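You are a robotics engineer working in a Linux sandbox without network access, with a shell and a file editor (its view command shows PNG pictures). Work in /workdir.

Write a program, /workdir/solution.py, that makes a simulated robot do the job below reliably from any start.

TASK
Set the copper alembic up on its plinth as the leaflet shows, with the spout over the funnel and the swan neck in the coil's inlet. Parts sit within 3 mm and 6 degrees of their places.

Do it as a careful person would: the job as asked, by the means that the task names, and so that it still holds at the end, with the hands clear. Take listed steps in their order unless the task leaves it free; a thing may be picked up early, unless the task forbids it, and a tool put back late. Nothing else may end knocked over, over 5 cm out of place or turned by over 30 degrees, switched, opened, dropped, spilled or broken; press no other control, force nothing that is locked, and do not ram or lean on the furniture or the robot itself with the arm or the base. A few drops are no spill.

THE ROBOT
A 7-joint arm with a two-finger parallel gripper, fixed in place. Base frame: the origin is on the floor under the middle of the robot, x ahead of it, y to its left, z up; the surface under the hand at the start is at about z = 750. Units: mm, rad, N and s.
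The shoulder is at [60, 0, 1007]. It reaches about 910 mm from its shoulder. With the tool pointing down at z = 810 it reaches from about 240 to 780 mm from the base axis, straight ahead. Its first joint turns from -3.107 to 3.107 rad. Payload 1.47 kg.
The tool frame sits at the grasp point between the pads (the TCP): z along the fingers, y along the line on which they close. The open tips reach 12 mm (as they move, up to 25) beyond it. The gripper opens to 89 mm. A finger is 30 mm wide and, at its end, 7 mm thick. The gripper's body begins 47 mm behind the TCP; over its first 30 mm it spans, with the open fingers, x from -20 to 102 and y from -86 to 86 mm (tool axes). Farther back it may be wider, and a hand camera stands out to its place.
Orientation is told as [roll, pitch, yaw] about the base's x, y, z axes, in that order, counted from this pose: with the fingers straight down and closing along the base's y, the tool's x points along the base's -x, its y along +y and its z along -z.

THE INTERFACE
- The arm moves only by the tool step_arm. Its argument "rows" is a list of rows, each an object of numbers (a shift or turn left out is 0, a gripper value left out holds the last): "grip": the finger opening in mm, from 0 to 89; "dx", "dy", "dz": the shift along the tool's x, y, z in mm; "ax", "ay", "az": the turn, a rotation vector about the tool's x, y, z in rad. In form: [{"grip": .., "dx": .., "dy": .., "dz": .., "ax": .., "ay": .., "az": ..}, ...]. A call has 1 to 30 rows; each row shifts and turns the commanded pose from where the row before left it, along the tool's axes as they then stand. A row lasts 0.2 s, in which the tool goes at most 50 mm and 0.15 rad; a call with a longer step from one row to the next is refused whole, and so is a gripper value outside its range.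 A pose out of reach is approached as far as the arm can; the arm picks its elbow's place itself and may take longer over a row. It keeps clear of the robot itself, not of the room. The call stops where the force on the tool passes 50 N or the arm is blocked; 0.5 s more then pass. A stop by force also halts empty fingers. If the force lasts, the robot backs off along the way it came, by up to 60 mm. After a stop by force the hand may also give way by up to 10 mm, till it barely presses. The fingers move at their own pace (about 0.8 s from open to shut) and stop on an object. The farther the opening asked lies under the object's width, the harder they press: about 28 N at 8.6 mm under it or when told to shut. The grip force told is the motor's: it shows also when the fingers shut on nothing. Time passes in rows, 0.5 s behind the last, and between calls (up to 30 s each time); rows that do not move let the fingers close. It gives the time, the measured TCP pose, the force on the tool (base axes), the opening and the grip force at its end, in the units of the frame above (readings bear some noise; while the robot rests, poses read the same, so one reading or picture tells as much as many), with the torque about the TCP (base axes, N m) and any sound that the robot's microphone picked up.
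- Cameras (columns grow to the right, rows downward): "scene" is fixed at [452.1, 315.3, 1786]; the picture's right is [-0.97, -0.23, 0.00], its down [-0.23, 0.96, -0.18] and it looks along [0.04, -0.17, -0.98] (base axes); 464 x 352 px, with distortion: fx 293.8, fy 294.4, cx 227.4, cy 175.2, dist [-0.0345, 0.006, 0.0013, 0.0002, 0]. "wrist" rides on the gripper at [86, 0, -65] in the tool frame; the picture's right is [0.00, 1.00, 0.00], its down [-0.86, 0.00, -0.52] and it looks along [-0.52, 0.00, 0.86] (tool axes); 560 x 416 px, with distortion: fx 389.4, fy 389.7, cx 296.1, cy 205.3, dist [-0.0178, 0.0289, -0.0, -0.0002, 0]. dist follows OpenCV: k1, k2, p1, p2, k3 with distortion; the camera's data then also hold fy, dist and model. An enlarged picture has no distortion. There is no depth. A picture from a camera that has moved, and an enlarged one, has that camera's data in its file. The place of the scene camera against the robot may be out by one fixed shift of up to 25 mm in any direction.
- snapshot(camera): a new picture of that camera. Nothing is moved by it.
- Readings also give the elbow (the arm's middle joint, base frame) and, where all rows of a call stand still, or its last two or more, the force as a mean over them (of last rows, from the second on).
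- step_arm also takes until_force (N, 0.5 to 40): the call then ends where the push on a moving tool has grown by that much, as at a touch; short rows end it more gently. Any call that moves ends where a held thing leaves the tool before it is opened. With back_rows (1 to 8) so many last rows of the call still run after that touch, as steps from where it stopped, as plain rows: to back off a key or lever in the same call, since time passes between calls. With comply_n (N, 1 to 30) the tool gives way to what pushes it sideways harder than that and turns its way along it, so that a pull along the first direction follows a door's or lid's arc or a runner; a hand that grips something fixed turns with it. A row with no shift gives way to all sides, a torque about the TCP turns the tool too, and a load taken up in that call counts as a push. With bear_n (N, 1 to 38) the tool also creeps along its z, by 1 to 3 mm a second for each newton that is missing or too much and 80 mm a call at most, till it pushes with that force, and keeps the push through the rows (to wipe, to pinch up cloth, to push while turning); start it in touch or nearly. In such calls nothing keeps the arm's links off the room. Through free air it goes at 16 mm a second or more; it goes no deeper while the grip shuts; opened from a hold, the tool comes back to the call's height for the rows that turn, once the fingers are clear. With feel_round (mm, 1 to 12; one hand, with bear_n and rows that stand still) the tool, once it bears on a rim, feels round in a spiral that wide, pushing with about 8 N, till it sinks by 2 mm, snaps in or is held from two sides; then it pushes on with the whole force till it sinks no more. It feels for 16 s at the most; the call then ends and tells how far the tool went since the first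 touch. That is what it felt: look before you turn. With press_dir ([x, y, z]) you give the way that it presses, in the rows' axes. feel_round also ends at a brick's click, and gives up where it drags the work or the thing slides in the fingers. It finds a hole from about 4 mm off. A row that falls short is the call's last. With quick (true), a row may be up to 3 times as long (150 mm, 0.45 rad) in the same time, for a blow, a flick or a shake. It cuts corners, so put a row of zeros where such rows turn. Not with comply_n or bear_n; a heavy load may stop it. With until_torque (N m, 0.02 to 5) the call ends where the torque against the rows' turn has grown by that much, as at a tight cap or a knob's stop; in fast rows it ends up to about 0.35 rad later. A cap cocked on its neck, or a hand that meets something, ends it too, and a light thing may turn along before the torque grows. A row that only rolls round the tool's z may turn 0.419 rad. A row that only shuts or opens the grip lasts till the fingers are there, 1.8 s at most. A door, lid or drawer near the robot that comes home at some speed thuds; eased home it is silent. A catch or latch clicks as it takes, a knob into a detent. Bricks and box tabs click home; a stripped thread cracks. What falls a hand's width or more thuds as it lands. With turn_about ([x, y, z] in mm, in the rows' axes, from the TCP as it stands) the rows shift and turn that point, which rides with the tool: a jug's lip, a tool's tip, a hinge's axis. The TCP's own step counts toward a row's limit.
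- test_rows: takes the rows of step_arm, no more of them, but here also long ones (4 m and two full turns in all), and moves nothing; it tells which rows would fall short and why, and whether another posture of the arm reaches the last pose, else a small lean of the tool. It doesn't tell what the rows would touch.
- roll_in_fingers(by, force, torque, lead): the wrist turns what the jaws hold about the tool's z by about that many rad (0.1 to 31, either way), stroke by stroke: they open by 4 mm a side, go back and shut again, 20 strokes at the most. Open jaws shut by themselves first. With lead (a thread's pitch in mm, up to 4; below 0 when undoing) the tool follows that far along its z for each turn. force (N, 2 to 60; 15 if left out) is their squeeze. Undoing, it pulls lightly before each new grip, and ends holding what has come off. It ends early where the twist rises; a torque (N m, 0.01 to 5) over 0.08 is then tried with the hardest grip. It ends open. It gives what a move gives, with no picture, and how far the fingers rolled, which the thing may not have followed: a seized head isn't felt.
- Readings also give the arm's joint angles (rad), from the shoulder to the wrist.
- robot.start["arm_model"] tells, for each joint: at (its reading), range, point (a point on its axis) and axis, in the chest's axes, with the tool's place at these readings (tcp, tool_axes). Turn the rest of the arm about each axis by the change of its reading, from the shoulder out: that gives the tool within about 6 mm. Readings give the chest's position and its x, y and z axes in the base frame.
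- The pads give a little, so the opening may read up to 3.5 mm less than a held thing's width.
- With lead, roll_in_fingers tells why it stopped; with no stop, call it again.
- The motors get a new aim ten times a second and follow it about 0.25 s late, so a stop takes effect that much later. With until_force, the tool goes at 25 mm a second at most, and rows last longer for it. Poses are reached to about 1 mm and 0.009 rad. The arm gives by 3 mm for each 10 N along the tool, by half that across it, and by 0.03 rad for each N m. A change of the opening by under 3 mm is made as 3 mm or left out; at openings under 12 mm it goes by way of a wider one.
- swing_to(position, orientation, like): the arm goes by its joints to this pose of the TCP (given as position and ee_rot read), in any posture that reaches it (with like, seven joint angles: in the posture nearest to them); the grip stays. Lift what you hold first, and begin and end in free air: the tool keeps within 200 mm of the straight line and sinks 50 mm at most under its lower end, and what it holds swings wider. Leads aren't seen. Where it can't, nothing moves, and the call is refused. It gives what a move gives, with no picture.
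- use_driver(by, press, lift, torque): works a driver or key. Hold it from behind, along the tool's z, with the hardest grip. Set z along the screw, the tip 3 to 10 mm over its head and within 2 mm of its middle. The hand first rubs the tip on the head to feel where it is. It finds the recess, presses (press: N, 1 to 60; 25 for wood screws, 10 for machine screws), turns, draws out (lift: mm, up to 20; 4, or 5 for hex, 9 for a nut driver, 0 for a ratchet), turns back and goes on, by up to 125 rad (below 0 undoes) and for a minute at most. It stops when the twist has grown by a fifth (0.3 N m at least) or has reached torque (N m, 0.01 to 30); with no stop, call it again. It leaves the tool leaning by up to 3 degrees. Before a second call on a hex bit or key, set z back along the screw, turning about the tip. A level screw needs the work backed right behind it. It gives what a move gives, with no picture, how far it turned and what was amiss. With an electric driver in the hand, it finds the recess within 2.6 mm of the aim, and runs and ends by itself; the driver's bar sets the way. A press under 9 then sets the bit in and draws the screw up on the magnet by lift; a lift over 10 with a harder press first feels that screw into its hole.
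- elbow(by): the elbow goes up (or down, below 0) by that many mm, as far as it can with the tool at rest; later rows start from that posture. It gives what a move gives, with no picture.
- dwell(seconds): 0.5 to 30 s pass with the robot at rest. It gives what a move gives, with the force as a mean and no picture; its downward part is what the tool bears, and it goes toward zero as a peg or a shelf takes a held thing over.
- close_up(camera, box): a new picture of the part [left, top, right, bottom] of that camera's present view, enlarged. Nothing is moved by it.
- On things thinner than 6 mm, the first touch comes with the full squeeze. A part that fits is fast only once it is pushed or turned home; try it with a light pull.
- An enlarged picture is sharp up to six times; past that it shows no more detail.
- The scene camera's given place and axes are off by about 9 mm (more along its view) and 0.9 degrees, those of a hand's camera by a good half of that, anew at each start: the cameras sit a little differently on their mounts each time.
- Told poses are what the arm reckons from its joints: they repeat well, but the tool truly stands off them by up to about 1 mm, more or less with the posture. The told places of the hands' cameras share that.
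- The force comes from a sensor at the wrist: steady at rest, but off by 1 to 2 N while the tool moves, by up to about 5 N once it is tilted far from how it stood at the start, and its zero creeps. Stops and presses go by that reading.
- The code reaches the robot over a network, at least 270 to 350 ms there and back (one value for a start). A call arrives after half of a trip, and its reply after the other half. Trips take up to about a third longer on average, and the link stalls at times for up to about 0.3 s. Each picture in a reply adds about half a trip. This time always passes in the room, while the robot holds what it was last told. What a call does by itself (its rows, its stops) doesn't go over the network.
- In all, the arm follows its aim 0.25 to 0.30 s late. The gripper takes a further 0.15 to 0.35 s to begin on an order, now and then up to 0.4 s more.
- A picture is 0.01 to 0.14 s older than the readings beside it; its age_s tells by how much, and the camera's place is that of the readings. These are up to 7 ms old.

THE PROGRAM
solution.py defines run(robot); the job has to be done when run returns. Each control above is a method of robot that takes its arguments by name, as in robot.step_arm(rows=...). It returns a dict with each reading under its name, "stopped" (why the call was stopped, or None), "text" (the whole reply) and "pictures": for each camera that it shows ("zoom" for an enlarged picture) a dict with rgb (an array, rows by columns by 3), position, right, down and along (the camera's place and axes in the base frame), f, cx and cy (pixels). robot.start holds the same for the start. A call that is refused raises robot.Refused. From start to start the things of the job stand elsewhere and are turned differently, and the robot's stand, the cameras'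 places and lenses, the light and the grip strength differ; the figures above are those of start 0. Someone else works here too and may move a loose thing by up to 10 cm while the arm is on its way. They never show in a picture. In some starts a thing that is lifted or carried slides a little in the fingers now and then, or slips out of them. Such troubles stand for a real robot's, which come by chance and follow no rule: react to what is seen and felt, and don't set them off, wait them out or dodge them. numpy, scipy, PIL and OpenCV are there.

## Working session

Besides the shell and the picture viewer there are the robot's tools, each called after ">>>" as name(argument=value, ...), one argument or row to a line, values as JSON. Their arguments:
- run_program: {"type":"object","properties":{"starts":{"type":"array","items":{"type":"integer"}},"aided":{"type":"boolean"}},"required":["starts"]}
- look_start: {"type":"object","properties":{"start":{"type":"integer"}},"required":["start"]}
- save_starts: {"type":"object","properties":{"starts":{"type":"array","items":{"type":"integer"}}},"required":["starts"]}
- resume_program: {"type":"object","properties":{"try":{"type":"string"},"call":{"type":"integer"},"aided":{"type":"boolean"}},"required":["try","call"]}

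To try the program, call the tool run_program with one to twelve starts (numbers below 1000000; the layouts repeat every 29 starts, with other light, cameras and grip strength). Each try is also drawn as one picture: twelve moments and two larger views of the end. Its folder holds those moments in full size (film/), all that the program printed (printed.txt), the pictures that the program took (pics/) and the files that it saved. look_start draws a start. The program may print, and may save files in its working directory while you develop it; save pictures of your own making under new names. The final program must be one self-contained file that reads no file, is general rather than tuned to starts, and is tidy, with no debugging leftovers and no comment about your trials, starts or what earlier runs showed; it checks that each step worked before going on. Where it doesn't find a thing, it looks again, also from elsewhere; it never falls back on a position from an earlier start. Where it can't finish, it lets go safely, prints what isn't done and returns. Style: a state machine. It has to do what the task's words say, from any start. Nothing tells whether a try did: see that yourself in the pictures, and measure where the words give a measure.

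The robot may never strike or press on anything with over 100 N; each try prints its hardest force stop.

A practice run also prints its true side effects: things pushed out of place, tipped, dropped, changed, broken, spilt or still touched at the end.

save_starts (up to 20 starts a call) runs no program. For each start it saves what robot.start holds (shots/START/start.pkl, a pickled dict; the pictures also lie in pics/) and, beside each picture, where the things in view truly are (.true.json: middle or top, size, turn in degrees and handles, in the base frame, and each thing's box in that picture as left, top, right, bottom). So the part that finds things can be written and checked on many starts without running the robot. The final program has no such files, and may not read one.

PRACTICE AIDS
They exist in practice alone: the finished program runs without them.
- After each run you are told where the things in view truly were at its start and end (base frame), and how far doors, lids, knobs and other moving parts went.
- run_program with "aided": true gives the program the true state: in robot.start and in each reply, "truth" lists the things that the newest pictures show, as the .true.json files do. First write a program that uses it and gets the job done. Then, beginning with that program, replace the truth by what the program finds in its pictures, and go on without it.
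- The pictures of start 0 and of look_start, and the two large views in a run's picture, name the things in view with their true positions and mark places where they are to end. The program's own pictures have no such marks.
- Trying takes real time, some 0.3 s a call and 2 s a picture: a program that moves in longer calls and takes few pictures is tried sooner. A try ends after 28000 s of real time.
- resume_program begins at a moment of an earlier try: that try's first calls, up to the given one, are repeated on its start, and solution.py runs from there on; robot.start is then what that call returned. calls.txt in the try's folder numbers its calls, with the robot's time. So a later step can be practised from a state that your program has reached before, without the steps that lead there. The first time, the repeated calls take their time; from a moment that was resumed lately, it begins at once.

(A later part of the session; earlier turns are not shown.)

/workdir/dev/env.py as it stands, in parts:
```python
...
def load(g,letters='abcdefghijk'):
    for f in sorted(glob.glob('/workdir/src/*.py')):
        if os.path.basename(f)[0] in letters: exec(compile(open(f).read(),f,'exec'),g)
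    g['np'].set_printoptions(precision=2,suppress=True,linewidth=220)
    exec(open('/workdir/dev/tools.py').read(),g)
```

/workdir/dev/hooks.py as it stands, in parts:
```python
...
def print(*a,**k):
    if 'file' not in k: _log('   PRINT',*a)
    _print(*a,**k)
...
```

```bash
cd /workdir; cat src/c_kit.py src/g_arm.py; cat dev/hooks.py
```

```text
# ------------------------------------------------------------------- the kit
# A part's frame has its origin in the middle of its foot and z up its axis.
# The plinth's frame lies in its top: x runs from the still towards the phial,
# y away from the front. All sizes are those of the kit itself.

COPPER, BRASS, IRON, STEEL, AMBER, WALNUT, BEECH, PAPER, MAT, TABLE = range(10)
MAT_Z, TABLE_Z = -14.0, -23.0
STILL_X, COOLER_X, PHIAL_X = -90.0, 50.0, 108.0
ROUND = 24


def hoop(inner, outer, low, high):
    return [(inner, low), (outer, low), (outer, high), (inner, high)]


def holder(x, y, bore, radius, height):
    return Lathe([(0, 0), (radius, 0), (radius, height), (bore, height), (bore, 1), (0, 1)],
                 BEECH, shift(x, y, MAT_Z))


WORM = np.array([*(21.56 * heading(k * np.pi / 8) + (6.15 + 0.471 * k) * Z for k in range(81)),
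                 (18.8, 9, 42.9), (7.4, 8.7, 48.8), (0.8, 1, 48.2), (0, 0, 52)])
SPOKE = Tube(WORM[81:83], 1.5, COPPER).skin(1.0)
SPOUT = Shape(Tube([(27, 0, 21.8), (52, 0, 20), (56, 0, 18.5), (58, 0, 14), (58, 0, 5)], 2.75, BRASS))
DIAL = shift(0, 0, 31) @ turn(np.pi / 2 * X)
RINGS = Shape(*(Lathe(hoop(bore, bore + 2.8, 0, height), BRASS, shift(x, 0, 0)) for x, bore, height in (
    (STILL_X, 20.8, 4.9), (STILL_X, 29.7, 5.85), (COOLER_X, 20.8, 5.85), (PHIAL_X, 16.75, 5.8))), grain=2.0)
PLINTH = Shape(Box((-139.6, -49.6, MAT_Z + 1), (139.6, 49.6, -1), WALNUT), *RINGS.solids)
HOLDERS = Shape(holder(104.5, -160, 5.0, 11, 15.7), holder(300, -45, 2.95, 9, 15.7),
                holder(180, 75, 6.5, 12, 55.8), holder(320, 75, 5.5, 11.5, 11.6))
BOARD = Shape(Box((-370, -215, TABLE_Z), (370, 120, MAT_Z), BEECH), grain=40.0)
MAT_SHEET = Shape(Box((-361.5, -206.5, MAT_Z - 0.1), (361.5, 111.5, MAT_Z), MAT), grain=40.0)
LEAFLET = Shape(Box((-210, -1, 0), (210, 1, 323), PAPER, turn(-0.61 * X)),
                Box((-211, 0, 0), (211, 191, 1), PAPER), grain=12.0)
BENCH = Shape(Box((-640, -600, TABLE_Z), (-435, -127, 132)), grain=10.0)

# The room that is kept clear till the loose parts and the leaflet have been found.
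UNSEEN = Shape(Box((-450, -300, 0), (450, 300, 75)),
               Box((-150, 0, 0), (450, 1, 340), frame=shift(0, 125, TABLE_Z) @ turn(-0.6 * X)), grain=30.0)


@dataclass
class Grip:
    """Where the pads take a part: a line of contact and the width across it.

    The pads can close from as many sides as are given, counted from across. Spare grips serve when others fail.
    """
    middle: tuple
    half: float
    width: float
    line: tuple = (0, 0, 1)
    across: tuple = (0, 1, 0)
    sides: int = ROUND
    cost: float = 0.0
    spare: bool = False


@dataclass
class Part:
    """A part and its seat on the plinth.

    sink is how deep it fits into what bears it, and covers how much of the
    way down before that leads over another part. It looks the same at folds
    even turns about its axis. holder lists its seats in its holder on the
    board; stands tells whether it stands safely without one. A faint part
    mirrors what is round it, so that its edges show less. play tells how far
    it turns in the fingers unawares, about the tool's axes.
    """
    name: str
    shape: Shape
    grips: list
    seat: np.ndarray
    sink: float
    bearers: tuple = ()
    covers: float = 0.0
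    folds: int = ROUND
    flat: bool = False
    stands: bool = True
    faint: bool = False
    play: tuple = (0, 0, 0)
    holder: np.ndarray = ()

    def alike(self, place):
        """The poses in which the part looks just as it does in this one."""
        return place @ spins(self.folds)

    @property
    def colours(self):
        colours = {solid.colour for solid in self.shape.solids}
        return sorted(colours | {PAPER} if AMBER in colours else colours)


PARTS = {part.name: part for part in (
    Part("burner", Shape(Lathe(
        [(0, 0), (18.3, 0), (19.9, 1.3), (19.9, 20), (7, 27), (7, 34), (3, 34), (2.5, 41), (0, 41)], BRASS)),
        [Grip((0, 0, 13.5), 6.5, 40)], shift(STILL_X, 0, 0), 5),
    Part("stove ring", Shape(
        Lathe([(25.9, 0), (28.2, 0), (28.95, 0.9), (28.95, 11.9), (25.9, 11.9)], IRON),
        Lathe(hoop(25.9, 28.95, 40.25, 51.7), IRON),
        *(Box((26.25, -4, 12), (28.75, 4, 40), IRON, turned) for turned in spins(6))),
        [Grip((0, 0, 46), 6, 58)], shift(STILL_X, 0, 0), 6, covers=35, folds=6),
    Part("boiler", Shape(Lathe(
        [(0, 0), (23.8, 0), (25.4, 1.3), (25.4, 4.9), (32.7, 4.9), (39.8, 12.7), (42.5, 24), (41.1, 36.4),
         (33.1, 46.8), (23.95, 53.1), (23.95, 65), (24.95, 66), (23.95, 67), (21.3, 67), (21.3, 52), (0, 52)],
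        COPPER)),
        [Grip((0, 0, 61), 6, 49), Grip((0, 0, 2.6), 2.3, 51, spare=True)], shift(STILL_X, 0, 47), 5, ("stove ring",)),
    Part("column", Shape(Lathe(
        [(18.3, 0), (20.2, 0), (20.2, 7.7), (24.97, 7.7), (24.97, 10.5), (23.97, 11.6), (23.97, 46),
         (24.97, 46.9), (23.97, 47.9), (21.3, 47.9), (21.3, 10), (18.3, 10)], COPPER)),
        [Grip((0, 0, 37), 11, 49)], shift(STILL_X, 0, 106), 8, ("boiler",)),
    Part("sieve", Shape(Lathe(
        [(0, 0), (19.6, 0), (20.65, 1.2), (20.65, 2.95), (2.95, 2.95), (2.95, 42), (6, 42), (6, 53), (4, 55),
         (0, 55)], STEEL)),
        [Grip((0, 0, 47.5), 5.5, 12), Grip((0, 0, 27), 12, 5.9, spare=True)], shift(STILL_X, 0, 116), 38, ("column",),
        faint=True),
    Part("helmet", Shape(Lathe(
        [(17, 0), (19.8, 0), (20.7, 1), (20.7, 6.8), (23.9, 6.8), (27.9, 14.3), (28.95, 23.3), (25, 34.8),
         (15.85, 44), (9.45, 51), (9, 60), (6.05, 60), (6.05, 42), (17, 25)], COPPER)),
        [Grip((0, 0, 56), 4, 18, cost=0.3), Grip((0, 0, 22), 6, 57)], shift(STILL_X, 0, 147), 7, ("column",),
        covers=17),
    Part("pedestal", Shape(Lathe(
        [(0, 0), (19, 0), (19.9, 1), (19.9, 7), (6.85, 13), (6.85, 72), (24.85, 78), (24.85, 85.7),
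         (20.6, 85.7), (20.6, 81), (0, 81)], IRON)),
        [Grip((0, 0, 82), 4, 50), Grip((0, 0, 50), 15, 14, cost=0.3)], shift(COOLER_X, 0, 0), 6),
    Part("phial", Shape(Lathe(
        [(0, 0), (14.4, 0), (16, 1.3), (16, 32), (8.47, 37.8), (8.47, 51.5), (8, 52), (5.3, 52), (5.3, 35),
         (0, 35)], AMBER, stripes=[(16, 8.8), (16, 27.9)])),
        [Grip((0, 0, 24), 8, 32), Grip((0, 0, 45.5), 6, 17, cost=0.2)], shift(PHIAL_X, 0, 0), 6),
    Part("funnel", Shape(Lathe(
        [(0, 0), (3, 0), (4.48, 2.2), (4.48, 12), (8, 12), (8, 14), (7, 14), (16, 26), (16, 34), (14.4, 34),
         (14.4, 27), (4, 14.5), (0, 14.5)], STEEL)),
        [Grip((0, 0, 30), 4, 32), Grip((0, 0, 7), 5, 9, spare=True)], shift(PHIAL_X, 0, 40), 12, ("phial",),
        stands=False, faint=True, holder=[shift(104.5, -160, MAT_Z + 4)]),
    Part("bucket", Shape(
        Lathe([(0, 0), (18.8, 0), (20.1, 1), (20.1, 5.1), (27.85, 5.1), (27.85, 60.2), (28.75, 61), (27.85, 62),
               (25.2, 62), (25.2, 8), (0, 8)], COPPER),
        *SPOUT.solids),
        [Grip((0, 0, 51), 11, 56, across=heading(np.pi / 12), sides=12), Grip((0, 0, 51), 11, 56, spare=True),
         Grip((0, 0, 17), 11, 56, spare=True)], shift(COOLER_X, 0, 81), 5, ("pedestal",), folds=1),
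    Part("coil", Shape(
        Lathe([(18.3, 0), (23.1, 0), (24.3, 0.9), (24.3, 3), (18.3, 3)], COPPER),
        Lathe([(0, 51.4), (4.2, 51.4), (7.96, 58.5), (7.96, 73.5), (7.4, 74), (5.5, 74), (5.5, 62), (0, 62)],
              BRASS),
        Tube(WORM, 2.85, COPPER)),
        [Grip((0, 0, 67), 7, 16, across=heading(np.pi / 8), sides=8), Grip((0, 0, 67), 7, 16, spare=True),
         Grip((0, 0, 22), 20, 48.6, spare=True)], shift(COOLER_X, 0, 89), 54, ("bucket",), folds=1, faint=True),
    Part("swan neck", Shape(
        Lathe([(0, 46), (4, 46), (5.4, 48), (5.4, 56), (9, 56), (9, 79.8), (3.4, 79.8), (3.4, 65), (0, 65)], BRASS),
        Tube([(8, 0, 68), (50, 0, 79.7), (100, 0, 68), (132.3, 0, 49), (140, 0, 36.6), (140, 0, 0)], 3.8, COPPER)),
        [Grip((75, 0, 73.85), 14, 7.6, line=(50, 0, -11.7)),
         Grip((31, 0, 74.4), 12, 7.6, line=(42, 0, 11.7), spare=True),
         Grip((116, 0, 58.6), 14, 7.6, line=(32.3, 0, -19), spare=True), Grip((140, 0, 17), 15, 7.6, spare=True)],
        shift(STILL_X, 0, 151), 12, ("helmet", "coil"),
        folds=1, flat=True, stands=False, play=(0.03, 0.05, 0.03), holder=shift(180, 75, MAT_Z) @ spins(18, -Z)[:6]),
    Part("thermometer", Shape(
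        Lathe([(0, 0), (1.4, 0), (2.48, 1.9), (2.48, 13), (5, 13), (5, 19), (0, 19)], STEEL),
        Lathe([(0, -6), (13.96, -6), (13.96, 6), (13, 6), (13, 6.3), (0, 6.3)], STEEL, DIAL)),
        [Grip((0, 0, 31), 6, 28, line=Y, across=X, sides=2), Grip((0, 0, 33), 10, 12, sides=2),
         Grip((0, 0, 31), 6, 28, line=Y, across=X, spare=True), Grip((0, 0, 7.5), 5, 5, across=X, sides=2, spare=True)],
        shift(STILL_X, 0, 218), 13, ("swan neck",),
        folds=1, flat=True, stands=False, faint=True, play=(0.04, 0, 0.04),
        holder=shift(300, -45, MAT_Z + 3) @ spins(18)),
)}
# ------------------------------------------------------------------ the robot


class Setback(Exception):
    """A step did not go as planned."""


class NoWay(Setback):
    """The arm has no free way to a pose."""


class Arm:
    """The robot's controls, with the pose that it was last told and its camera's true seat."""

    def __init__(self, robot):
        self.robot, self.reading = robot, robot.start
        self.aim, self.opening, self.laden = tool_of(robot.start), OPEN, False
        self.mount, self.camera_offsets = np.eye(4), []

    @property
    def gap(self):
        return self.reading["finger_gap"]

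    def swing(self, tool):
        """Go by the joints to a pose, in the posture that solve_arm gives."""
        angles = Rotation.from_matrix(tool[:3, :3] @ TOOL_AT_REST).as_euler("xyz")
        self.reading = self.robot.swing_to(position=tool[:3, 3].tolist(), orientation=angles.tolist(),
                                           like=solve_arm(tool)[0][0].tolist())
        self.aim = tool_of(self.reading)

    def step(self, poses, **options):
        """Go through the poses, a row each; tell whether the last one was reached."""
        rows = rows_along([self.aim, *poses])
        for first in range(0, len(rows), 30):
            self.reading = self.robot.step_arm(rows=rows[first:first + 30], **options)
            if self.reading["stopped"]:
                self.aim = tool_of(self.reading)
                self.laden = self.laden and "left the tool" not in self.reading["stopped"]
                return False
        self.aim = poses[-1]
        return True

    def follow(self, legs, stride=45.0):
        """Run along chains of poses, easing in and out of each."""
        poses = []
        for leg in legs:
            way = strides(leg, stride, 0.135)
            count = int(way[-1]) + 3
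            speeds = np.minimum(1, np.minimum(np.arange(count) + 1, np.arange(count, 0, -1)) / 3)
            for at in np.interp(np.cumsum(speeds) / speeds.sum() * way[-1], way, np.arange(len(leg))):
                k = min(int(at), len(leg) - 2)
                poses.append(blend(leg[k], leg[k + 1], at - k))
        if not self.step(poses):
            raise Setback(f"the arm stopped: {self.reading['stopped']}")

    def glide(self, *tools, stride=15.0):
        """Move in straight lines."""
        self.follow(list(itertools.pairwise([self.aim, *tools])), stride)

    def feel(self, tool, force, stride=1.0):
        """Move slowly to a pose; tell whether something was touched on the way."""
        count = int(np.linalg.norm(tool[:3, 3] - self.aim[:3, 3]) / stride) + 1
        return not self.step([blend(self.aim, tool, (k + 1) / count) for k in range(count)], until_force=force)

    def trim(self, tool):
        """Take up the play that leaves the tool beside a pose."""
        for _ in range(3):
            self.aim = tool_of(self.reading)
            if np.hypot(*(self.aim - tool)[:2, 3]) > 0.35:
                self.step([tool])

    def creep(self, tool, force):
        """Feel along a line in stages, each of which makes up for the drift of the last."""
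        start, count = self.aim, int(np.linalg.norm((tool - self.aim)[:3, 3]) / 12) + 1
        for k in range(count):
            if self.feel(blend(start, tool, (k + 1) / count), force):
                return True
            self.aim = tool_of(self.reading)
        return False

    def grip(self, opening):
        if opening != self.opening:
            self.opening, self.laden = opening, opening == 0
            self.reading = self.robot.step_arm(rows=[{"grip": float(opening)}])

    def look(self):
        """A picture from the hand; its camera's place also tells the tool's pose most steadily.

        That place is told with one fixed offset in the base's axes and one in the tool's, which are taken out.
        """
        view, camera = View(self.robot.snapshot(camera="wrist")["pictures"]["wrist"]), tool_of(self.reading) @ CAMERA
        self.camera_offsets.append((np.c_[np.eye(3), camera[:3, :3]], (view.told - camera)[:3, 3]))
        slopes, offsets = map(np.concatenate, zip(*self.camera_offsets))
        view.told[:3, 3] -= slopes[-3:] @ np.linalg.solve(slopes.T @ slopes + 0.02 * np.eye(6), slopes.T @ offsets)
        view.pose, self.aim = view.told @ self.mount, view.told @ inverse(CAMERA)
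        view.screens = [(hand(round(self.gap)), inverse(CAMERA @ self.mount))]
        return view


def vantages(target, distance, lean, roll):
    """Reachable tool poses whose camera looks at a point, the nearest to a wish first.

    The fingers lean away from the robot; without a roll the camera is on their far side.
    """
    bearing, wishes = np.arctan2(target[1], target[0]), []
    for more, aside, twist in itertools.product(np.arange(-4, 7) * 0.15, (0, -0.3, 0.3), (0, -0.4, 0.4, -0.8, 0.8)):
        tool = (turn(bearing * Z) @ turn(aside * X) @ turn((np.pi - lean - more) * Y)
                @ turn((np.pi + roll + twist) * Z))
        wishes.append((abs(more) + abs(aside) + 0.6 * abs(twist),
                       pose(target - apply(tool @ CAMERA, distance * Z)) @ tool))
    tools = np.array([tool for _, tool in sorted(wishes, key=lambda wish: wish[0])])
    return tools[solve_arm(tools)[1] > 0.05]
# ---- development hooks (never part of the final program)
import time as _time, pickle as _pickle, os as _os, traceback as _tb, sys as _sys
np.set_printoptions(precision=2, suppress=True, linewidth=220)
_LOG=open('log.txt','w'); _T0=_time.process_time(); _N=[0]; _JOB=[None]; _VIEWS=[]; _FITS=[]
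def _log(*a):
    j=_JOB[0]; t=j.arm.reading['time_s'] if j else 0
    _LOG.write(f"{t:6.1f} #{_N[0]} "+' '.join(map(str,a))+'\n');_LOG.flush()
def _name(shape):
    for n,p in PARTS.items():
        if p.shape is shape: return n
    return {id(PLINTH):'plinth',id(HOLDERS):'holders',id(LEAFLET):'leaflet'}.get(id(shape),'?')
_look=Arm.look
def _look2(self):
    v=_look(self); v.number=len(_VIEWS); _VIEWS.append((cv2.imencode('.jpg',v.rgb,[cv2.IMWRITE_JPEG_QUALITY,97])[1],v.f,v.centre,v.told)); return v
_NAMES={'spirit burner':'burner','copper boiler':'boiler','copper column':'column','petal sieve':'sieve','onion helmet':'helmet','cooler pedestal':'pedestal','receiver phial':'phial','phial funnel':'funnel','cooling bucket':'bucket','cooling coil':'coil','swan neck pipe':'swan neck','dial thermometer':'thermometer'}
_TRUE={}
def _truth(r):
    t=r.get('truth') or []
    if isinstance(t,dict): t=[x for v in t.values() for x in v]
    j=_JOB[0]
    for x in t:
        n=_NAMES.get(x['name'],x['name']);c=np.array(x.get('centre') or x.get('top'),float)
        mine=j and j.part and j.part.name==n and j.grasped is not None
        if n in _TRUE and not mine and not _TRUE[n][3] and (np.linalg.norm(c-_TRUE[n][0])>2.5 or abs((x.get('tilt') or 0)-_TRUE[n][2])>4):
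            _log(f"   MOVED {n} {_TRUE[n][0]} y{_TRUE[n][1]} t{_TRUE[n][2]} -> {c} y{x.get('yaw')} t{x.get('tilt')} (last seen {_TRUE[n][4]:.0f}) tcp{np.array(j.arm.reading['position'])}")
        _TRUE[n]=(c,x.get('yaw'),x.get('tilt') or 0,mine,j.arm.reading['time_s'] if j else 0)
class _Spy:
    def __init__(s,robot): s.r=robot; s.n=0; _truth(robot.start)
    def __getattr__(s,k):
        f=getattr(s.r,k)
        if k in('start','Refused'): return f
        def call(**a):
            r=f(**a); s.n+=1; _N[0]=s.n
            if k=='snapshot': _truth(r)
            for w in ('thud','click','crack','sound'):
                if w in r['text']: _log('   SOUND',r['text'][max(0,r['text'].index(w)-60):][:160].replace('\n',' | ')); break
            return r
        return call
def _terr(n,pl):
    if n not in _TRUE or pl is None: return ''
    c,y,t=_TRUE[n][:3]
    return f"truth{c} y{y} t{t} err{apply(pl,PARTS[n].shape.middle)-c} myyaw{np.degrees(np.arctan2(pl[1,0],pl[0,0])):.0f} mytilt{np.degrees(angle_between(pl[:3,2],Z)):.0f}"
_print=print
def print(*a,**k):
    if 'file' not in k: _log('   PRINT',*a)
    _print(*a,**k)
_tc=tick_contrast
def tick_contrast(v,d):
    r=_tc(v,d);_log(f"   ticks v{v.number} {1000*r:.1f} cos {facing(d,v.pose[:3,3]):.2f}");return r
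_find=Survey.find
def _find2(self,parts,st,m):
    r=_find(self,parts,st,m);_log('   found',[v.number for v in self.views],[(s.part.name,round(float(s.score),2),'?'*s.doubtful) for s in r] if len(parts)>1 else [(s.part.name,round(float(s.score),2),s.middle,_terr(s.part.name,s.place)) for s in r]);return r
Survey.find=_find2
Arm.look=_look2
_fit=fit_pose
def fit_pose(views,shape,guess,leeway,blurs,spacing=1.5,others=(),about=None):
    place,fit=_fit(views,shape,guess,leeway,blurs,spacing,others,about)
    f=_sys._getframe(1); chain=[]
    while f and len(chain)<4: chain.append(f.f_code.co_name); f=f.f_back
    if not {'judge','<lambda>','spot_plinth'}&set(chain) and spacing!=3.0:
        k=len(_FITS)
        _FITS.append(dict(chain=chain,name=_name(shape),guess=guess,place=place,leeway=leeway,blurs=blurs,about=about,support=fit.support,
            views=[(v.number,v.pose,[(_name(s) if isinstance(s,Shape) else float(2*s.blocks[0,0,1]),p) for s,p in v.screens]) for v in views],others=[(_name(s),p) for s,p in others]))
        _log(f"   fit{k} {[c for c in chain if c not in('refit','fitted','<listcomp>')][0]:16s}{_name(shape):11s} v{[v.number for v in views]} sup {fit.support:.2f} n {fit.length:4.0f} d{fit.values[:3]} r{np.degrees(fit.values[3:])}")
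    return place,fit
_feel=Arm.feel
def _feel2(self,tool,force,stride=1.0):
    f0=np.array(self.reading['ft_force']);t0=np.array(self.reading['torque'])
    r=_feel(self,tool,force,stride)
    _log(f"   feel touched={r} left{tool_of(self.reading)[:3,3]-tool[:3,3]} df{np.array(self.reading['ft_force'])-f0} {'' if not r or 'as much as was asked' in self.reading['stopped'] else self.reading['stopped']}")
    return r
Arm.feel=_feel2
_step=Arm.step
def _step2(self,poses,**o):
    r=_step(self,poses,**o)
    if not r and not o: _log('   STOP',self.reading['text'][:400])
    return r
Arm.step=_step2
_grip=Arm.grip
def _grip2(self,o):
    before=self.opening;z=self.reading['position'][2];_grip(self,o)
    if o==0 or before==0: _log(f"   grip {o} gap {self.gap} force {self.reading['gripper_force']} f{np.array(self.reading['ft_force'])} dz {self.reading['position'][2]-z:.1f} q{np.array(self.reading['joint angles'])}")
Arm.grip=_grip2
_sw=Arm.swing
def _sw2(self,tool):
    t0=self.reading['time_s'];q0=np.array(self.reading['joint angles']);_sw(self,tool);q=np.array(self.reading['joint angles'])
    dq=q-solve_arm(tool)[0][0];e=self.aim[:3,3]-tool[:3,3]
    if _VERBOSE or np.abs(dq).max()>.15 or np.linalg.norm(e)>3 or self.reading['stopped']: _log(f"   swing {self.reading['time_s']-t0:.1f}s move {np.abs(q-q0).max():.2f} dq{dq} e{e} {self.reading['stopped']}")
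Arm.swing=_sw2
_VERBOSE=False
_lal=Job.look_at_load; _INH=[None]
def _lal2(self,leeway,**k):
    try: return _lal(self,leeway,**k)
    finally:
        n=self.part.name
        if n in _TRUE and self.grasped is not None:
            c,y,t=_TRUE[n][:3];pl=self.arm.aim@self.grasped;loc=apply(inverse(self.arm.aim),c)
            e=apply(inverse(self.arm.aim),apply(pl,self.part.shape.middle))-loc;mt=np.degrees(angle_between(pl[:3,2],Z))
            if _INH[0] and _INH[0][0] is self.transfer.source and np.linalg.norm(loc-_INH[0][1])>2: _log(f"   SLID {n} in tool frame {loc-_INH[0][1]} down={-self.arm.aim[2,:3]} gap {self.arm.gap} truth{c} t{t}")
            _INH[0]=(self.transfer.source,loc)
            if np.linalg.norm(e)>2.2 or abs(mt-t)>2: _log(f"   LOADERR {n} e(tool){e} tilt mine {mt:.1f} true {t}")
Job.look_at_load=_lal2
_fg=fit_group
def fit_group(views,things,about,others):
    m,fit=_fg(views,things,about,others);k=len(_FITS)
    _FITS.append(dict(chain=['group'],name=[_name(s) for s,_ in things],place=[m@p for _,p in things],guess=[p for _,p in things],about=about,support=fit.support,
            views=[(v.number,v.pose,[(_name(s) if isinstance(s,Shape) else float(2*s.blocks[0,0,1]),p) for s,p in v.screens]) for v in views],others=[(_name(s),p) for s,p in others]))
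    _log(f"   fit{k} group {len(things)} v{[v.number for v in views]} sup {fit.support:.2f} n {fit.length:4.0f} d{fit.values[:3]} r{np.degrees(fit.values[3]):.2f}")
    return m,fit
def _wrap(name):
    fn=getattr(Job,name)
    def state(self,*a):
        _JOB[0]=self; name=='choose' or _log(name.upper(),self.part.name if self.part else '')
        try: r=fn(self,*a)
        except Exception as e:
            _log('   !!',repr(e),'' if isinstance(e,Setback) else _tb.format_exc()); raise
        t=self.transfer
        if r and r.__name__=='grasp':
            lean=lambda p:round(np.degrees(angle_between((p@t.hold)[:3,2],-Z)))
            _log(f"   plan cost {t.cost:.1f} w{t.width} lean {lean(t.source)}>{lean(t.target)} src{t.source[:3,3]} tilt {np.degrees(angle_between(t.source[:3,2],Z)):.0f} dst{t.target[:3,3]} tcp{t.hold[:3,3]}")
        if name=='inspect': _log('   seen',_terr(self.part.name,self.scene.places.get(self.part.name)))
        if name=='check':
            p=self.part;pl=self.scene.places.get(p.name)
            if pl is not None: _log(f"   placed off{apply(inverse(self.scene.seat(p)),pl[:3,3])} misfit{np.array(misfit(p,pl,self.scene.seat(p)))*(1,1,57.3)}",_terr(p.name,pl))
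        if name=='survey':
            _log('   mount',self.arm.mount[:3,3],'plinth',self.scene.plinth[:3,3],'missing',[n for n in PARTS if n not in self.scene.places],self.awkward)
        return r
    state.__name__=name; setattr(Job,name,state)
for _n in 'find_plinth survey search choose inspect grasp carry insert release check recover make_room review finish give_up'.split():
    if hasattr(Job,_n): _wrap(_n)
_run=run
def run(robot):
    try: _run(_Spy(robot))
    except Exception:
        _log(_tb.format_exc()); _print(_tb.format_exc()[-150:])
    j=_JOB[0]
    _pickle.dump(dict(views=_VIEWS,fits=_FITS,mount=j.arm.mount,
        scene=j.scene and (j.scene.board,j.scene.plinth,j.scene.leaflet,j.scene.places)),open('out.pkl','wb'))
    _log('END cpu',round(_time.process_time()-_T0),'rss',__import__('resource').getrusage(0).ru_maxrss//1024)
    if _TRUE and j.scene:
        pc,py=_TRUE['walnut plinth'][:2];P=pose((pc[0],pc[1],773))@turn(np.radians(py)*Z);out=[]
        for n,p in PARTS.items():
            c,y,t=_TRUE[n][:3];m=p.shape.middle*(0,0,1) if p.folds>1 or n in('coil','thermometer') else p.shape.middle
            d=np.linalg.norm(c-apply(P@p.seat,m));a=0 if p.folds==24 else (y-py+180/p.folds)%(360/p.folds)-180/p.folds
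            out.append(f"{n[:4]} {d:.1f}"+(f"/{a:.0f}" if p.folds<24 else '')+(f" t{t}" if t>1 else ''))
        _log('FINAL',' '.join(out))
```

```bash
cd /workdir; ls runs | tail -30; grep -n "thermometer" runs/029_start1041/log.txt | tail -40; echo ------; tail -45 runs/029_start1044/log.txt
```

```text
027_start1029
027_start1030
027_start1033
027_start1034
027_start1038
027_start1040
028_start1015
028_start1018
028_start1019
028_start1020
028_start1022
028_start1023
028_start1025
028_start1026
028_start1027
028_start1028
028_start1031
028_start1032
029_start1035
029_start1036
029_start1037
029_start1039
029_start1041
029_start1042
029_start1043
029_start1044
029_start1045
029_start1046
029_start1050
029_start1052
537: 864.5 #455    fit262 look_at_load    thermometer v[150] sup 0.51 n  138 d[ 0.04  0.   -0.03] r[ 0.1  -0.06  0.02]
540: 867.6 #457    fit265 look_at_load    thermometer v[151] sup 0.69 n  135 d[ 0.02 -0.    0.  ] r[-0.02 -0.01 -0.  ]
541: 867.6 #457    fit266 look_at_load    thermometer v[151] sup 0.52 n  136 d[-0.01 -0.02 -0.02] r[-0.58 -0.07  0.18]
542: 867.6 #457    fit267 look_at_load    thermometer v[151] sup 0.52 n  136 d[ 0.   -0.   -0.02] r[ 0.3  -0.02  0.07]
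543: 867.6 #457    fit268 look_at_load    thermometer v[151] sup 0.53 n  138 d[ 0.01 -0.    0.  ] r[-0.52 -0.   -0.03]
544: 867.6 #457    fit269 look_at_load    thermometer v[151] sup 0.51 n  138 d[ 0.01 -0.02  0.  ] r[-0.49 -0.01 -0.  ]
548: 875.7 #463    fit272 look_at_load    thermometer v[152] sup 0.64 n  127 d[-0.15 -0.03 -0.28] r[-2.44  0.13 -0.16]
549: 877.8 #465    fit273 look_at_load    thermometer v[153] sup 0.68 n  126 d[ 0.03 -0.05 -0.06] r[-0.28  0.13 -0.1 ]
550: 877.8 #465    fit274 look_at_load    thermometer v[153] sup 0.49 n  134 d[ 0.02 -0.03 -0.02] r[1.43 0.08 0.03]
551: 877.8 #465    fit275 look_at_load    thermometer v[153] sup 0.51 n  131 d[ 0.01 -0.04 -0.03] r[0.47 0.04 0.14]
552: 877.8 #465    fit276 look_at_load    thermometer v[153] sup 0.53 n  127 d[ 0.02 -0.03 -0.04] r[-0.67  0.05  0.03]
553: 877.8 #465    fit277 look_at_load    thermometer v[153] sup 0.51 n  128 d[ 0.01 -0.02 -0.04] r[0.24 0.01 0.11]
557: 885.9 #471    fit280 look_at_load    thermometer v[154] sup 0.65 n  129 d[ 0.06 -0.04 -0.03] r[-0.09  0.14 -0.06]
558: 888.0 #473    fit281 look_at_load    thermometer v[155] sup 0.63 n  129 d[ 0.01 -0.02 -0.03] r[-0.15  0.02  0.18]
559: 888.0 #473    fit282 look_at_load    thermometer v[155] sup 0.45 n  135 d[-0.   -0.03 -0.02] r[-1.29 -0.05  0.33]
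560: 888.0 #473    fit283 look_at_load    thermometer v[155] sup 0.48 n  131 d[ 0.01 -0.01 -0.02] r[0.43 0.02 0.12]
561: 888.0 #473    fit284 look_at_load    thermometer v[155] sup 0.51 n  128 d[ 0.03 -0.01 -0.02] r[0.06 0.07 0.05]
562: 888.0 #473    fit285 look_at_load    thermometer v[155] sup 0.48 n  128 d[ 0.   -0.   -0.02] r[ 0.83 -0.04  0.09]
566: 892.9 #476    fit288 look_at_load    thermometer v[156] sup 0.65 n  129 d[ 0.02 -0.01 -0.03] r[-0.11  0.04  0.01]
567: 895.0 #478    fit289 look_at_load    thermometer v[157] sup 0.66 n  129 d[ 0.02 -0.   -0.02] r[0.01 0.01 0.06]
568: 895.0 #478    fit290 look_at_load    thermometer v[157] sup 0.46 n  135 d[ 0.01 -0.01 -0.01] r[-0.54 -0.05  0.2 ]
569: 895.0 #478    fit291 look_at_load    thermometer v[157] sup 0.48 n  131 d[ 0.02 -0.01 -0.  ] r[-0.66 -0.01  0.04]
570: 895.0 #478    fit292 look_at_load    thermometer v[157] sup 0.52 n  128 d[ 0.02 -0.   -0.02] r[-1.99 -0.03 -0.06]
571: 895.0 #478    fit293 look_at_load    thermometer v[157] sup 0.49 n  127 d[ 0.02  0.01 -0.01] r[ 0.04 -0.    0.  ]
575: 900.6 #482    fit296 look_at_load    thermometer v[158] sup 0.65 n  129 d[ 0.04  0.   -0.01] r[-0.16  0.04 -0.12]
576: 902.7 #484    fit297 look_at_load    thermometer v[159] sup 0.67 n  129 d[ 0.01 -0.01 -0.01] r[ 0.01 -0.02  0.11]
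577: 902.7 #484    fit298 look_at_load    thermometer v[159] sup 0.48 n  134 d[ 0.02 -0.   -0.  ] r[0.06 0.   0.  ]
578: 902.7 #484    fit299 look_at_load    thermometer v[159] sup 0.48 n  131 d[ 0.01 -0.01  0.  ] r[-0.37 -0.03  0.07]
579: 902.7 #484    fit300 look_at_load    thermometer v[159] sup 0.53 n  128 d[ 0.02  0.   -0.01] r[-1.95 -0.02 -0.09]
580: 902.7 #484    fit301 look_at_load    thermometer v[159] sup 0.49 n  128 d[ 0.01 -0.01 -0.02] r[ 0.04 -0.   -0.02]
585: 912.3 #489    fit304 look_at_load    thermometer v[160] sup 0.60 n  112 d[ 0.02 -0.02 -0.01] r[0.09 0.02 0.03]
586: 912.3 #489 RELEASE thermometer
588: 916.7 #491 CHECK thermometer
590: 916.7 #492    fit306 check           thermometer v[161] sup 0.63 n  161 d[-0.42 -0.39 -0.  ] r[ 0.01  0.01 -0.02]
592: 916.7 #492 INSPECT thermometer
594: 925.6 #497    fit308 <genexpr>       thermometer v[162, 163] sup 0.68 n  285 d[-0.46  0.23 -1.1 ] r[-0.11 -0.2   0.39]
595: 931.6 #499    fit309 faced           thermometer v[162, 163, 164] sup 0.64 n  508 d[0.14 0.28 0.43] r[ 0.12 -0.31 -0.16]
596: 931.6 #499    fit310 faced           thermometer v[162, 163, 164] sup 0.66 n  475 d[0.06 0.32 0.6 ] r[-0.18  0.11 -0.72]
600: 931.6 #499 REVIEW thermometer
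601: 938.6 #503    fit311 review          thermometer v[165, 166] sup 0.76 n  213 d[ 0.36 -0.48  0.04] r[ 0.01 -0.04  0.1 ]
------
 847.9 #454    fit272 look_at_load    thermometer v[144] sup 0.47 n  131 d[ 0.03  0.01 -0.01] r[-0.13  0.06 -0.09]
 847.9 #454    fit273 look_at_load    thermometer v[144] sup 0.51 n  127 d[ 0.03  0.02 -0.01] r[-0.51  0.14 -0.18]
 847.9 #454    fit274 look_at_load    thermometer v[144] sup 0.49 n  128 d[ 0.02  0.02 -0.01] r[-0.28  0.08 -0.14]
 847.9 #454    fit275 group 13 v[144] sup 0.47 n 3152 d[0.52 0.08 0.48] r-0.08
 847.9 #454    fit276 apparent_target swan neck   v[144] sup 0.62 n  361 d[-0.05  0.02 -0.01] r[ 0.02 -0.04  0.06]
 851.1 #456    fit277 look_at_load    thermometer v[145] sup 0.57 n  129 d[0.01 0.   0.01] r[ 0.11 -0.02 -0.02]
 851.1 #456    fit278 look_at_load    thermometer v[145] sup 0.46 n  134 d[-0.01 -0.01 -0.  ] r[-0.11 -0.01  0.01]
 851.1 #456    fit279 look_at_load    thermometer v[145] sup 0.48 n  130 d[ 0.    0.   -0.01] r[-0.32  0.01 -0.12]
 851.1 #456    fit280 look_at_load    thermometer v[145] sup 0.50 n  127 d[ 0.01  0.01 -0.  ] r[-0.08  0.05 -0.05]
 851.1 #456    fit281 look_at_load    thermometer v[145] sup 0.49 n  128 d[ 0.01  0.   -0.  ] r[-0.07  0.03 -0.07]
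 851.1 #456    fit282 group 13 v[144, 145] sup 0.45 n 6060 d[-0.06 -0.02 -0.32] r-0.01
 851.1 #456    fit283 apparent_target swan neck   v[144, 145] sup 0.64 n  679 d[-0.02  0.07 -0.02] r[ 0.01 -0.03  0.03]
 856.7 #458    feel touched=False left[-0.67  0.38  0.61] df[-0.1  0.   0. ] 
 859.8 #459    feel touched=False left[0.16 0.86 1.21] df[-0.2 -0.1  1.3] 
 859.8 #460    fit284 look_at_load    thermometer v[146] sup 0.59 n  115 d[ 0.03 -0.    0.01] r[ 0.04  0.07 -0.07]
 859.8 #460 RELEASE thermometer
 861.9 #461    grip 40.0 gap 40.4 force 0.1 f[ 0.4  0.3 -0.4] dz -1.3 q[ 0.11  0.38  0.28  1.42 -0.16  1.19  0.41]
 864.4 #462 CHECK thermometer
 864.4 #463    fit285 group 13 v[147] sup 0.46 n 3005 d[ 0.17 -0.22  0.49] r-0.02
 864.4 #463    fit286 check           thermometer v[147] sup 0.57 n  152 d[ 1.22  0.63 -0.17] r[-0.02  0.07 -0.08]
 864.4 #463    placed off[-1.34  2.51 -0.17] misfit[2.79 0.17 0.34] 
 864.4 #463 INSPECT thermometer
 873.7 #468    fit287 group 13 v[148, 149] sup 0.36 n 4694 d[-0.15  0.22 -0.97] r-0.01
 873.7 #468    fit288 <genexpr>       thermometer v[148, 149] sup 0.63 n  264 d[-0.67  0.26 -1.29] r[ 0.15 -0.35  0.24]
 879.8 #470    fit289 faced           thermometer v[148, 149, 150] sup 0.56 n  490 d[ 0.35 -0.05  1.04] r[ 0.02 -0.74  0.43]
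 879.8 #470    fit290 faced           thermometer v[148, 149, 150] sup 0.55 n  457 d[ 0.24 -0.03  1.13] r[-0.08 -0.38  0.34]
 879.8 #470    ticks v150 4.1 cos 0.81
 879.8 #470    ticks v150 4.7 cos -0.82
 879.8 #470    seen 
 879.8 #470 REVIEW thermometer
 887.3 #474    fit291 review          thermometer v[151, 152] sup 0.62 n  213 d[-0.12 -0.06 -0.02] r[0.   0.07 0.07]
 887.3 #474    fit292 review          swan neck   v[151, 152] sup 0.67 n  649 d[-0.18  0.15  0.57] r[ 0.03  0.07 -0.79]
 887.3 #474    fit293 review          coil        v[151, 152] sup 0.35 n  975 d[ 0.7  -0.76  0.25] r[ 0.01 -0.07  0.  ]
 887.3 #474    fit294 review          bucket      v[151, 152] sup 0.48 n 1084 d[ 0.33 -0.97  0.01] r[-0.32  0.77  0.89]
 887.3 #474    fit295 review          funnel      v[151, 152] sup 0.33 n  264 d[-0.58  0.83 -0.28] r[-0.04 -0.09  0.  ]
 887.3 #474    fit296 review          phial       v[151, 152] sup 0.54 n  332 d[ 0.06 -0.48  0.16] r[-0.04  0.19 -0.  ]
 887.3 #474    fit297 review          pedestal    v[151, 152] sup 0.62 n  399 d[-0.27 -0.38  0.15] r[-0.01  0.48  0.01]
 887.3 #474    fit298 review          helmet      v[151, 152] sup 0.53 n  286 d[-0.49  0.14 -0.24] r[ 0.08  0.18 -0.  ]
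 887.3 #474    fit299 review          sieve       v[151, 152] sup 0.00 n    0 d[0. 0. 0.] r[0. 0. 0.]
 887.3 #474    fit300 review          column      v[151, 152] sup 0.44 n  356 d[ 0.03  0.22 -0.03] r[-0.1  -0.32 -0.  ]
 887.3 #474    fit301 review          boiler      v[151, 152] sup 0.53 n  536 d[-0.46 -0.63 -0.6 ] r[ 0.1  -0.06 -0.  ]
 887.3 #474    fit302 review          stove ring  v[151, 152] sup 0.41 n  296 d[-0.92 -0.98  0.07] r[-0.03  0.32  0.07]
 887.3 #474    fit303 review          burner      v[151, 152] sup 0.00 n    0 d[0. 0. 0.] r[0. 0. 0.]
 887.3 #474    PRINT The alembic is set up.
 887.3 #474 END cpu 146 rss 277
```

```bash
cd /workdir; for r in 029_start1041 029_start1044 028_start1022 029_start1036; do echo == $r; grep -E "placed off|^.*CHECK|PRINT|SOUND" runs/$r/log.txt | awk '/CHECK/{n=$4" "$5; next} {print n, $0}' | cut -c1-150; done; ls runs/029_start1044; grep -c . runs/029_start1044/printed.txt; cat runs/029_start1044/printed.txt | tail -30
```

```text
== 029_start1041
  100.5 #42    PRINT grasp: the arm stopped: stopped in row 5: the held thing left the tool; the commanded pose is now the measured one
  100.5 #42    PRINT The burner is not where it was.
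burner   157.9 #76    placed off[-0.12 -0.31  0.17] misfit[0.37 0.17 0.07] 
stove ring  200.5 #100    placed off[0.26 0.61 0.1 ] misfit[0.74 0.1  0.58] 
boiler   239.2 #123    placed off[0.7  1.39 0.05] misfit[1.51 0.05 0.11] 
column   291.6 #151    placed off[-180.35  -68.75  -95.09] misfit[213.92 119.11  90.38] 
column   342.7 #178    placed off[0.01 0.84 0.13] misfit[0.81 0.13 0.16] 
sieve   405.6 #207    placed off[0.08 0.68 0.03] misfit[0.59 0.03 0.23] 
helmet   461.4 #237    placed off[0.45 0.73 0.02] misfit[0.83 0.02 0.11] 
pedestal   502.1 #261    placed off[-0.28 -0.29  0.19] misfit[0.24 0.19 0.25] 
phial   551.5 #289    placed off[0.15 0.53 0.01] misfit[0.53 0.01 0.22] 
funnel   602.0 #317    placed off[-0.21  0.52  0.05] misfit[0.56 0.05 0.31] 
bucket   644.8 #341    placed off[ 0.43  0.3  -0.02] misfit[0.54 0.06 0.36] 
coil   715.9 #375    placed off[ 0.99 -0.29  0.12] misfit[0.78 0.11 1.36] 
swan neck  770.9 #405    placed off[ 1.1  -1.21 -0.14] misfit[1.39 0.15 0.44] 
thermometer   826.0 #434    placed off[ 389.9   -43.89 -229.62] misfit[392.3  229.41 100.12] 
thermometer   916.7 #492    placed off[ 0.8  -1.18 -0.  ] misfit[1.5 0.  0.2] 
thermometer   938.6 #503    PRINT The alembic is set up.
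== 029_start1044
burner   118.1 #53    placed off[ 0.56 -0.28  0.22] misfit[0.54 0.22 0.21] 
stove ring  168.3 #79    placed off[-0.29  0.57 -0.09] misfit[0.69 0.09 0.35] 
boiler   210.9 #105    placed off[-0.2   1.89 -0.11] misfit[1.85 0.11 0.15] 
column   267.1 #135    placed off[0.12 2.08 0.2 ] misfit[1.98 0.19 0.37] 
sieve   321.6 #162    placed off[0.29 0.4  0.07] misfit[0.59 0.07 0.21] 
helmet   371.8 #190    placed off[-0.31  0.89 -0.34] misfit[0.9  0.34 0.27] 
pedestal   415.0 #215    placed off[-0.38  0.15  0.07] misfit[0.42 0.07 0.23] 
phial   519.9 #281    placed off[-0.01 -0.03  0.3 ] misfit[0.06 0.3  0.28] 
funnel   564.9 #307    placed off[-0.05 -0.1   0.05] misfit[0.1  0.05 0.21] 
bucket   609.1 #333    placed off[-1.06  0.04  0.06] misfit[1.04 0.04 0.28] 
coil   692.1 #370    placed off[-0.99  0.4   0.  ] misfit[1.   0.   0.38] 
swan neck  751.6 #403    placed off[-0.35  2.09 -0.37] misfit[1.33 0.39 0.59] 
thermometer   813.4 #436    placed off[ 389.5  -44.8 -228.8] misfit[391.97 228.7  119.92] 
thermometer   864.4 #463    placed off[-1.34  2.51 -0.17] misfit[2.79 0.17 0.34] 
thermometer   887.3 #474    PRINT The alembic is set up.
== 028_start1022
burner   125.1 #56    placed off[ 0.63 -0.49  0.23] misfit[0.79 0.23 0.09] 
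stove ring  174.1 #84    placed off[ 0.57  0.21 -0.09] misfit[0.67 0.09 0.16] 
boiler   226.3 #115    placed off[ 0.51  1.97 -0.48] misfit[2.12 0.48 0.43] 
column   270.6 #140    placed off[0.33 0.82 0.06] misfit[0.9  0.06 0.11] 
sieve   331.8 #170    placed off[-0.24  0.89 -0.05] misfit[0.93 0.05 0.1 ] 
helmet   388.6 #199    placed off[ 1.62  2.02 -0.26] misfit[2.5  0.26 0.24] 
pedestal   439.5 #227    placed off[-0.33 -0.44  0.23] misfit[0.58 0.23 0.33] 
phial   486.3 #250    placed off[-0.51  0.39  0.23] misfit[0.64 0.23 0.27] 
funnel   538.3 #276    placed off[-0.4   0.91  0.1 ] misfit[1.02 0.1  0.31] 
bucket   583.1 #299    placed off[-0.1  -0.82  0.05] misfit[0.89 0.08 0.19] 
coil   667.4 #338    placed off[ 0.13 -0.28  0.  ] misfit[0.29 0.   0.3 ] 
swan neck  726.9 #370    placed off[ 2.1   2.36 -0.39] misfit[1.81 0.16 1.61] 
swan neck  844.1 #436    PRINT insert: the arm stopped: stopped in row 4: the held thing left the tool; the commanded pose is now the measured one
swan neck  844.1 #436    PRINT The swan neck is not where it was.
swan neck  885.2 #457    PRINT grasp: things have changed round the thermometer
thermometer   950.1 #490    placed off[ 392.05  -46.81 -229.6 ] misfit[394.51 229.87 120.34] 
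thermometer  1011.5 #521    placed off[-0.67  1.45  0.06] misfit[1.61 0.06 0.25] 
thermometer  1033.1 #530    PRINT The alembic is set up.
== 029_start1036
   96.2 #39    PRINT grasp: things have changed round the burner
burner   156.2 #69    placed off[0.6  0.14 0.16] misfit[0.63 0.16 0.03] 
stove ring  210.4 #98    placed off[-0.66 -0.52 -0.04] misfit[0.83 0.04 0.33] 
boiler   256.7 #125    placed off[-0.19  0.44 -0.2 ] misfit[0.56 0.21 0.26] 
column   301.5 #151    placed off[-0.2   0.08  0.03] misfit[0.29 0.03 0.22] 
sieve   365.9 #181    placed off[-0.07 -0.72  0.07] misfit[0.68 0.08 0.2 ] 
helmet   420.2 #209    placed off[ 1.   -0.08 -0.13] misfit[1.1  0.13 0.31] 
pedestal   469.2 #236    placed off[-0.18  0.05  0.19] misfit[0.2  0.19 0.24] 
phial   524.7 #264    placed off[-0.   -0.52  0.06] misfit[0.35 0.06 0.3 ] 
funnel   570.7 #289    placed off[-0.19 -0.64  0.08] misfit[0.6  0.08 0.13] 
bucket   618.5 #315    placed off[-0.16  0.14  0.06] misfit[0.35 0.11 0.26] 
coil   694.8 #348    placed off[-0.82  0.06 -0.03] misfit[0.86 0.03 0.38] 
swan neck  749.7 #378    placed off[ 1.21 -1.18 -0.75] misfit[1.4  0.69 0.44] 
thermometer   811.1 #409    placed off[ 389.89  -46.34 -229.85] misfit[392.52 229.77 120.2 ] 
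thermometer   868.0 #439    placed off[ 0.54 -1.09 -0.05] misfit[1.16 0.05 0.26] 
thermometer   891.4 #450    PRINT The alembic is set up.
calls.txt
film
film.png
log.txt
out.pkl
pics
printed.txt
solution.py
1
The alembic is set up.
```

```bash
cd /workdir; grep -h FINAL runs/02[3-6]_*/log.txt | cut -c1-200; ls shots/0; python - <<'E'
import json
d=json.load(open('/workdir/shots/0/pics/000_scene.true.json')) if __import__('os').path.exists('/workdir/shots/0/pics/000_scene.true.json') else None
print(str(d)[:800])
E
```

```text
 965.6 #515 FINAL burn 1.5 stov 1.0/0 boil 1.1 colu 1.0 siev 1.1 helm 1.4 pede 0.1 phia 1.0 funn 0.0 buck 1.1/1 coil 1.0/1 swan 2.5/-1 ther 1.5/1
1154.3 #543 FINAL burn 0.5 stov 1.0/-1 boil 1.5 colu 1.0 siev 1.5 helm 1.7 pede 0.1 phia 0.0 funn 0.0 buck 1.1/0 coil 1.4/3 swan 1.5/0 ther 2.0/0
1110.2 #550 FINAL burn 1.1 stov 1.0/0 boil 1.1 colu 1.0 siev 1.5 helm 1.4 pede 0.1 phia 1.0 funn 0.0 buck 1.1/-1 coil 1.0/-1 swan 1.8/1 ther 1.8/0
 871.4 #433 FINAL burn 1.5 stov 1.0/0 boil 0.5 colu 1.0 siev 0.5 helm 2.4 pede 1.0 phia 1.0 funn 1.4 buck 1.5/0 coil 2.0/2 swan 3.4/-1 ther 2.7/1
1107.0 #564 FINAL burn 0.5 stov 0.1/0 boil 1.1 colu 0.0 siev 1.1 helm 1.4 pede 0.1 phia 1.0 funn 0.0 buck 1.1/0 coil 1.0/2 swan 1.5/-1 ther 2.0/-1
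1413.8 #724 FINAL burn 0.9 stov 0.5/0 boil 0.9 colu 0.5 siev 0.7 helm 2.2 pede 0.9 phia 0.7 funn 0.7 buck 1.4/1 coil 1.4/-3 swan 2.0/0 ther 2.4/0
 229.9 #103 FINAL burn 183.2 t129 stov 341.4/11 t18 boil 238.2 colu 268.3 t17 siev 182.9 helm 224.2 pede 280.5 phia 200.6 funn 417.0 buck 218.2/-96 coil 260.6/-54 swan 325.9/0 ther 541.0/-83 t90
 930.5 #486 FINAL burn 1.1 stov 1.4/0 boil 1.5 colu 1.0 siev 1.5 helm 1.7 pede 0.1 phia 1.0 funn 1.0 buck 2.1/0 coil 0.0/0 swan 1.8/0 ther 2.0/0
 871.1 #448 FINAL burn 0.5 stov 0.1/0 boil 0.5 colu 0.0 siev 0.5 helm 1.4 pede 1.0 phia 1.0 funn 0.0 buck 1.5/1 coil 1.0/0 swan 1.5/0 ther 1.8/0
 861.6 #453 FINAL burn 1.1 stov 0.1/0 boil 1.1 colu 1.4 siev 1.1 helm 1.4 pede 0.1 phia 1.0 funn 0.0 buck 1.1/0 coil 0.0/1 swan 1.6/0 ther 1.5/0
 837.7 #438 FINAL burn 1.1 stov 1.4/0 boil 1.1 colu 1.4 siev 1.5 helm 1.7 pede 1.0 phia 1.0 funn 0.0 buck 0.1/0 coil 1.4/1 swan 1.6/0 ther 2.0/0
 823.5 #428 FINAL burn 0.5 stov 1.4/0 boil 1.5 colu 1.0 siev 1.5 helm 1.0 pede 0.1 phia 0.0 funn 0.0 buck 2.1/1 coil 1.4/2 swan 1.5/0 ther 1.8/1
2213.1 #1246 FINAL burn 1.5 stov 1.0/0 boil 1.1 colu 2.2 siev 2.3 helm 2.4 pede 0.1 phia 0.0 funn 1.4 buck 2.2/-10 coil 79.0/-1 t2 swan 190.3/-152 t93 ther 505.4/44 t90
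10382.2 #7713 FINAL burn 1.1 stov 1.0/0 boil 1.1 colu 1.4 siev 1.1 helm 1.7 pede 1.0 phia 1.0 funn 0.0 buck 1.0/0 coil 0.0/1 swan 1.5/-1 ther 448.0/-20 t10
1029.8 #533 FINAL burn 1.5 stov 1.0/0 boil 1.1 colu 1.4 siev 1.1 helm 1.7 pede 0.1 phia 1.0 funn 2.0 buck 1.1/0 coil 0.0/0 swan 2.3/0 ther 2.7/0
 959.5 #503 FINAL burn 1.5 stov 0.1/0 boil 1.1 colu 0.0 siev 1.1 helm 1.4 pede 1.0 phia 1.0 funn 0.0 buck 1.1/0 coil 1.0/-1 swan 2.1/0 ther 1.8/0
 838.3 #439 FINAL burn 0.5 stov 1.0/0 boil 1.5 colu 1.4 siev 1.5 helm 1.7 pede 1.0 phia 1.0 funn 0.0 buck 0.1/0 coil 1.0/-1 swan 1.8/0 ther 2.0/0
1297.6 #814 FINAL burn 1.1 stov 1.0/0 boil 0.5 colu 0.0 siev 0.5 helm 1.4 pede 1.0 phia 0.0 funn 1.0 buck 2.3/0 coil 1.4/1 swan 2.5/0 ther 1.8/0
 853.8 #422 FINAL burn 1.1 stov 1.4/0 boil 1.1 colu 0.0 siev 1.1 helm 1.4 pede 0.1 phia 1.0 funn 1.0 buck 0.1/0 coil 1.0/1 swan 1.8/0 ther 1.8/0
 922.4 #481 FINAL burn 1.1 stov 2.0/0 boil 2.1 colu 1.4 siev 2.3 helm 1.7 pede 1.0 phia 1.4 funn 0.0 buck 1.1/0 coil 0.0/0 swan 1.8/0 ther 1.8/0
 826.1 #438 FINAL burn 1.5 stov 1.0/0 boil 0.5 colu 1.0 siev 1.5 helm 1.4 pede 1.0 phia 1.4 funn 1.0 buck 2.3/0 coil 1.0/1 swan 1.8/0 ther 1.8/1
pics
start.pkl
{'time_s': 0.0, 'things': [{'name': 'spirit burner', 'centre': [502.0, 271.0, 779.0], 'size': [40.0, 40.0, 41.0], 'yaw': -141.0, 'tilt': 0, 'foot_top_z': [759.0, 800.0], 'box': [203, 206, 215, 218]}, {'name': 'stove ring', 'centre': [495.0, 378.0, 785.0], 'size': [58.0, 58.0, 52.0], 'yaw': -161.0, 'tilt': 0, 'foot_top_z': [759.0, 811.0], 'box': [193, 235, 211, 253]}, {'name': 'copper boiler', 'centre': [589.0, 300.0, 792.0], 'size': [86.0, 86.0, 67.0], 'yaw': -2.0, 'tilt': 0, 'foot_top_z': [759.0, 826.0], 'box': [169, 202, 194, 227]}, {'name': 'copper column', 'centre': [563.0, 486.0, 779.0], 'size': [50.0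, 50.0, 48.0], 'yaw': -66.0, 'tilt': 18, 'foot_top_z': [746.0, 812.0], 'box': [165, 262, 183, 281]}, {'name': 'petal sieve', 'centre': [499.0, 185.0, 786.0], 'size': [41.0, 41.0, 55.0], '
```

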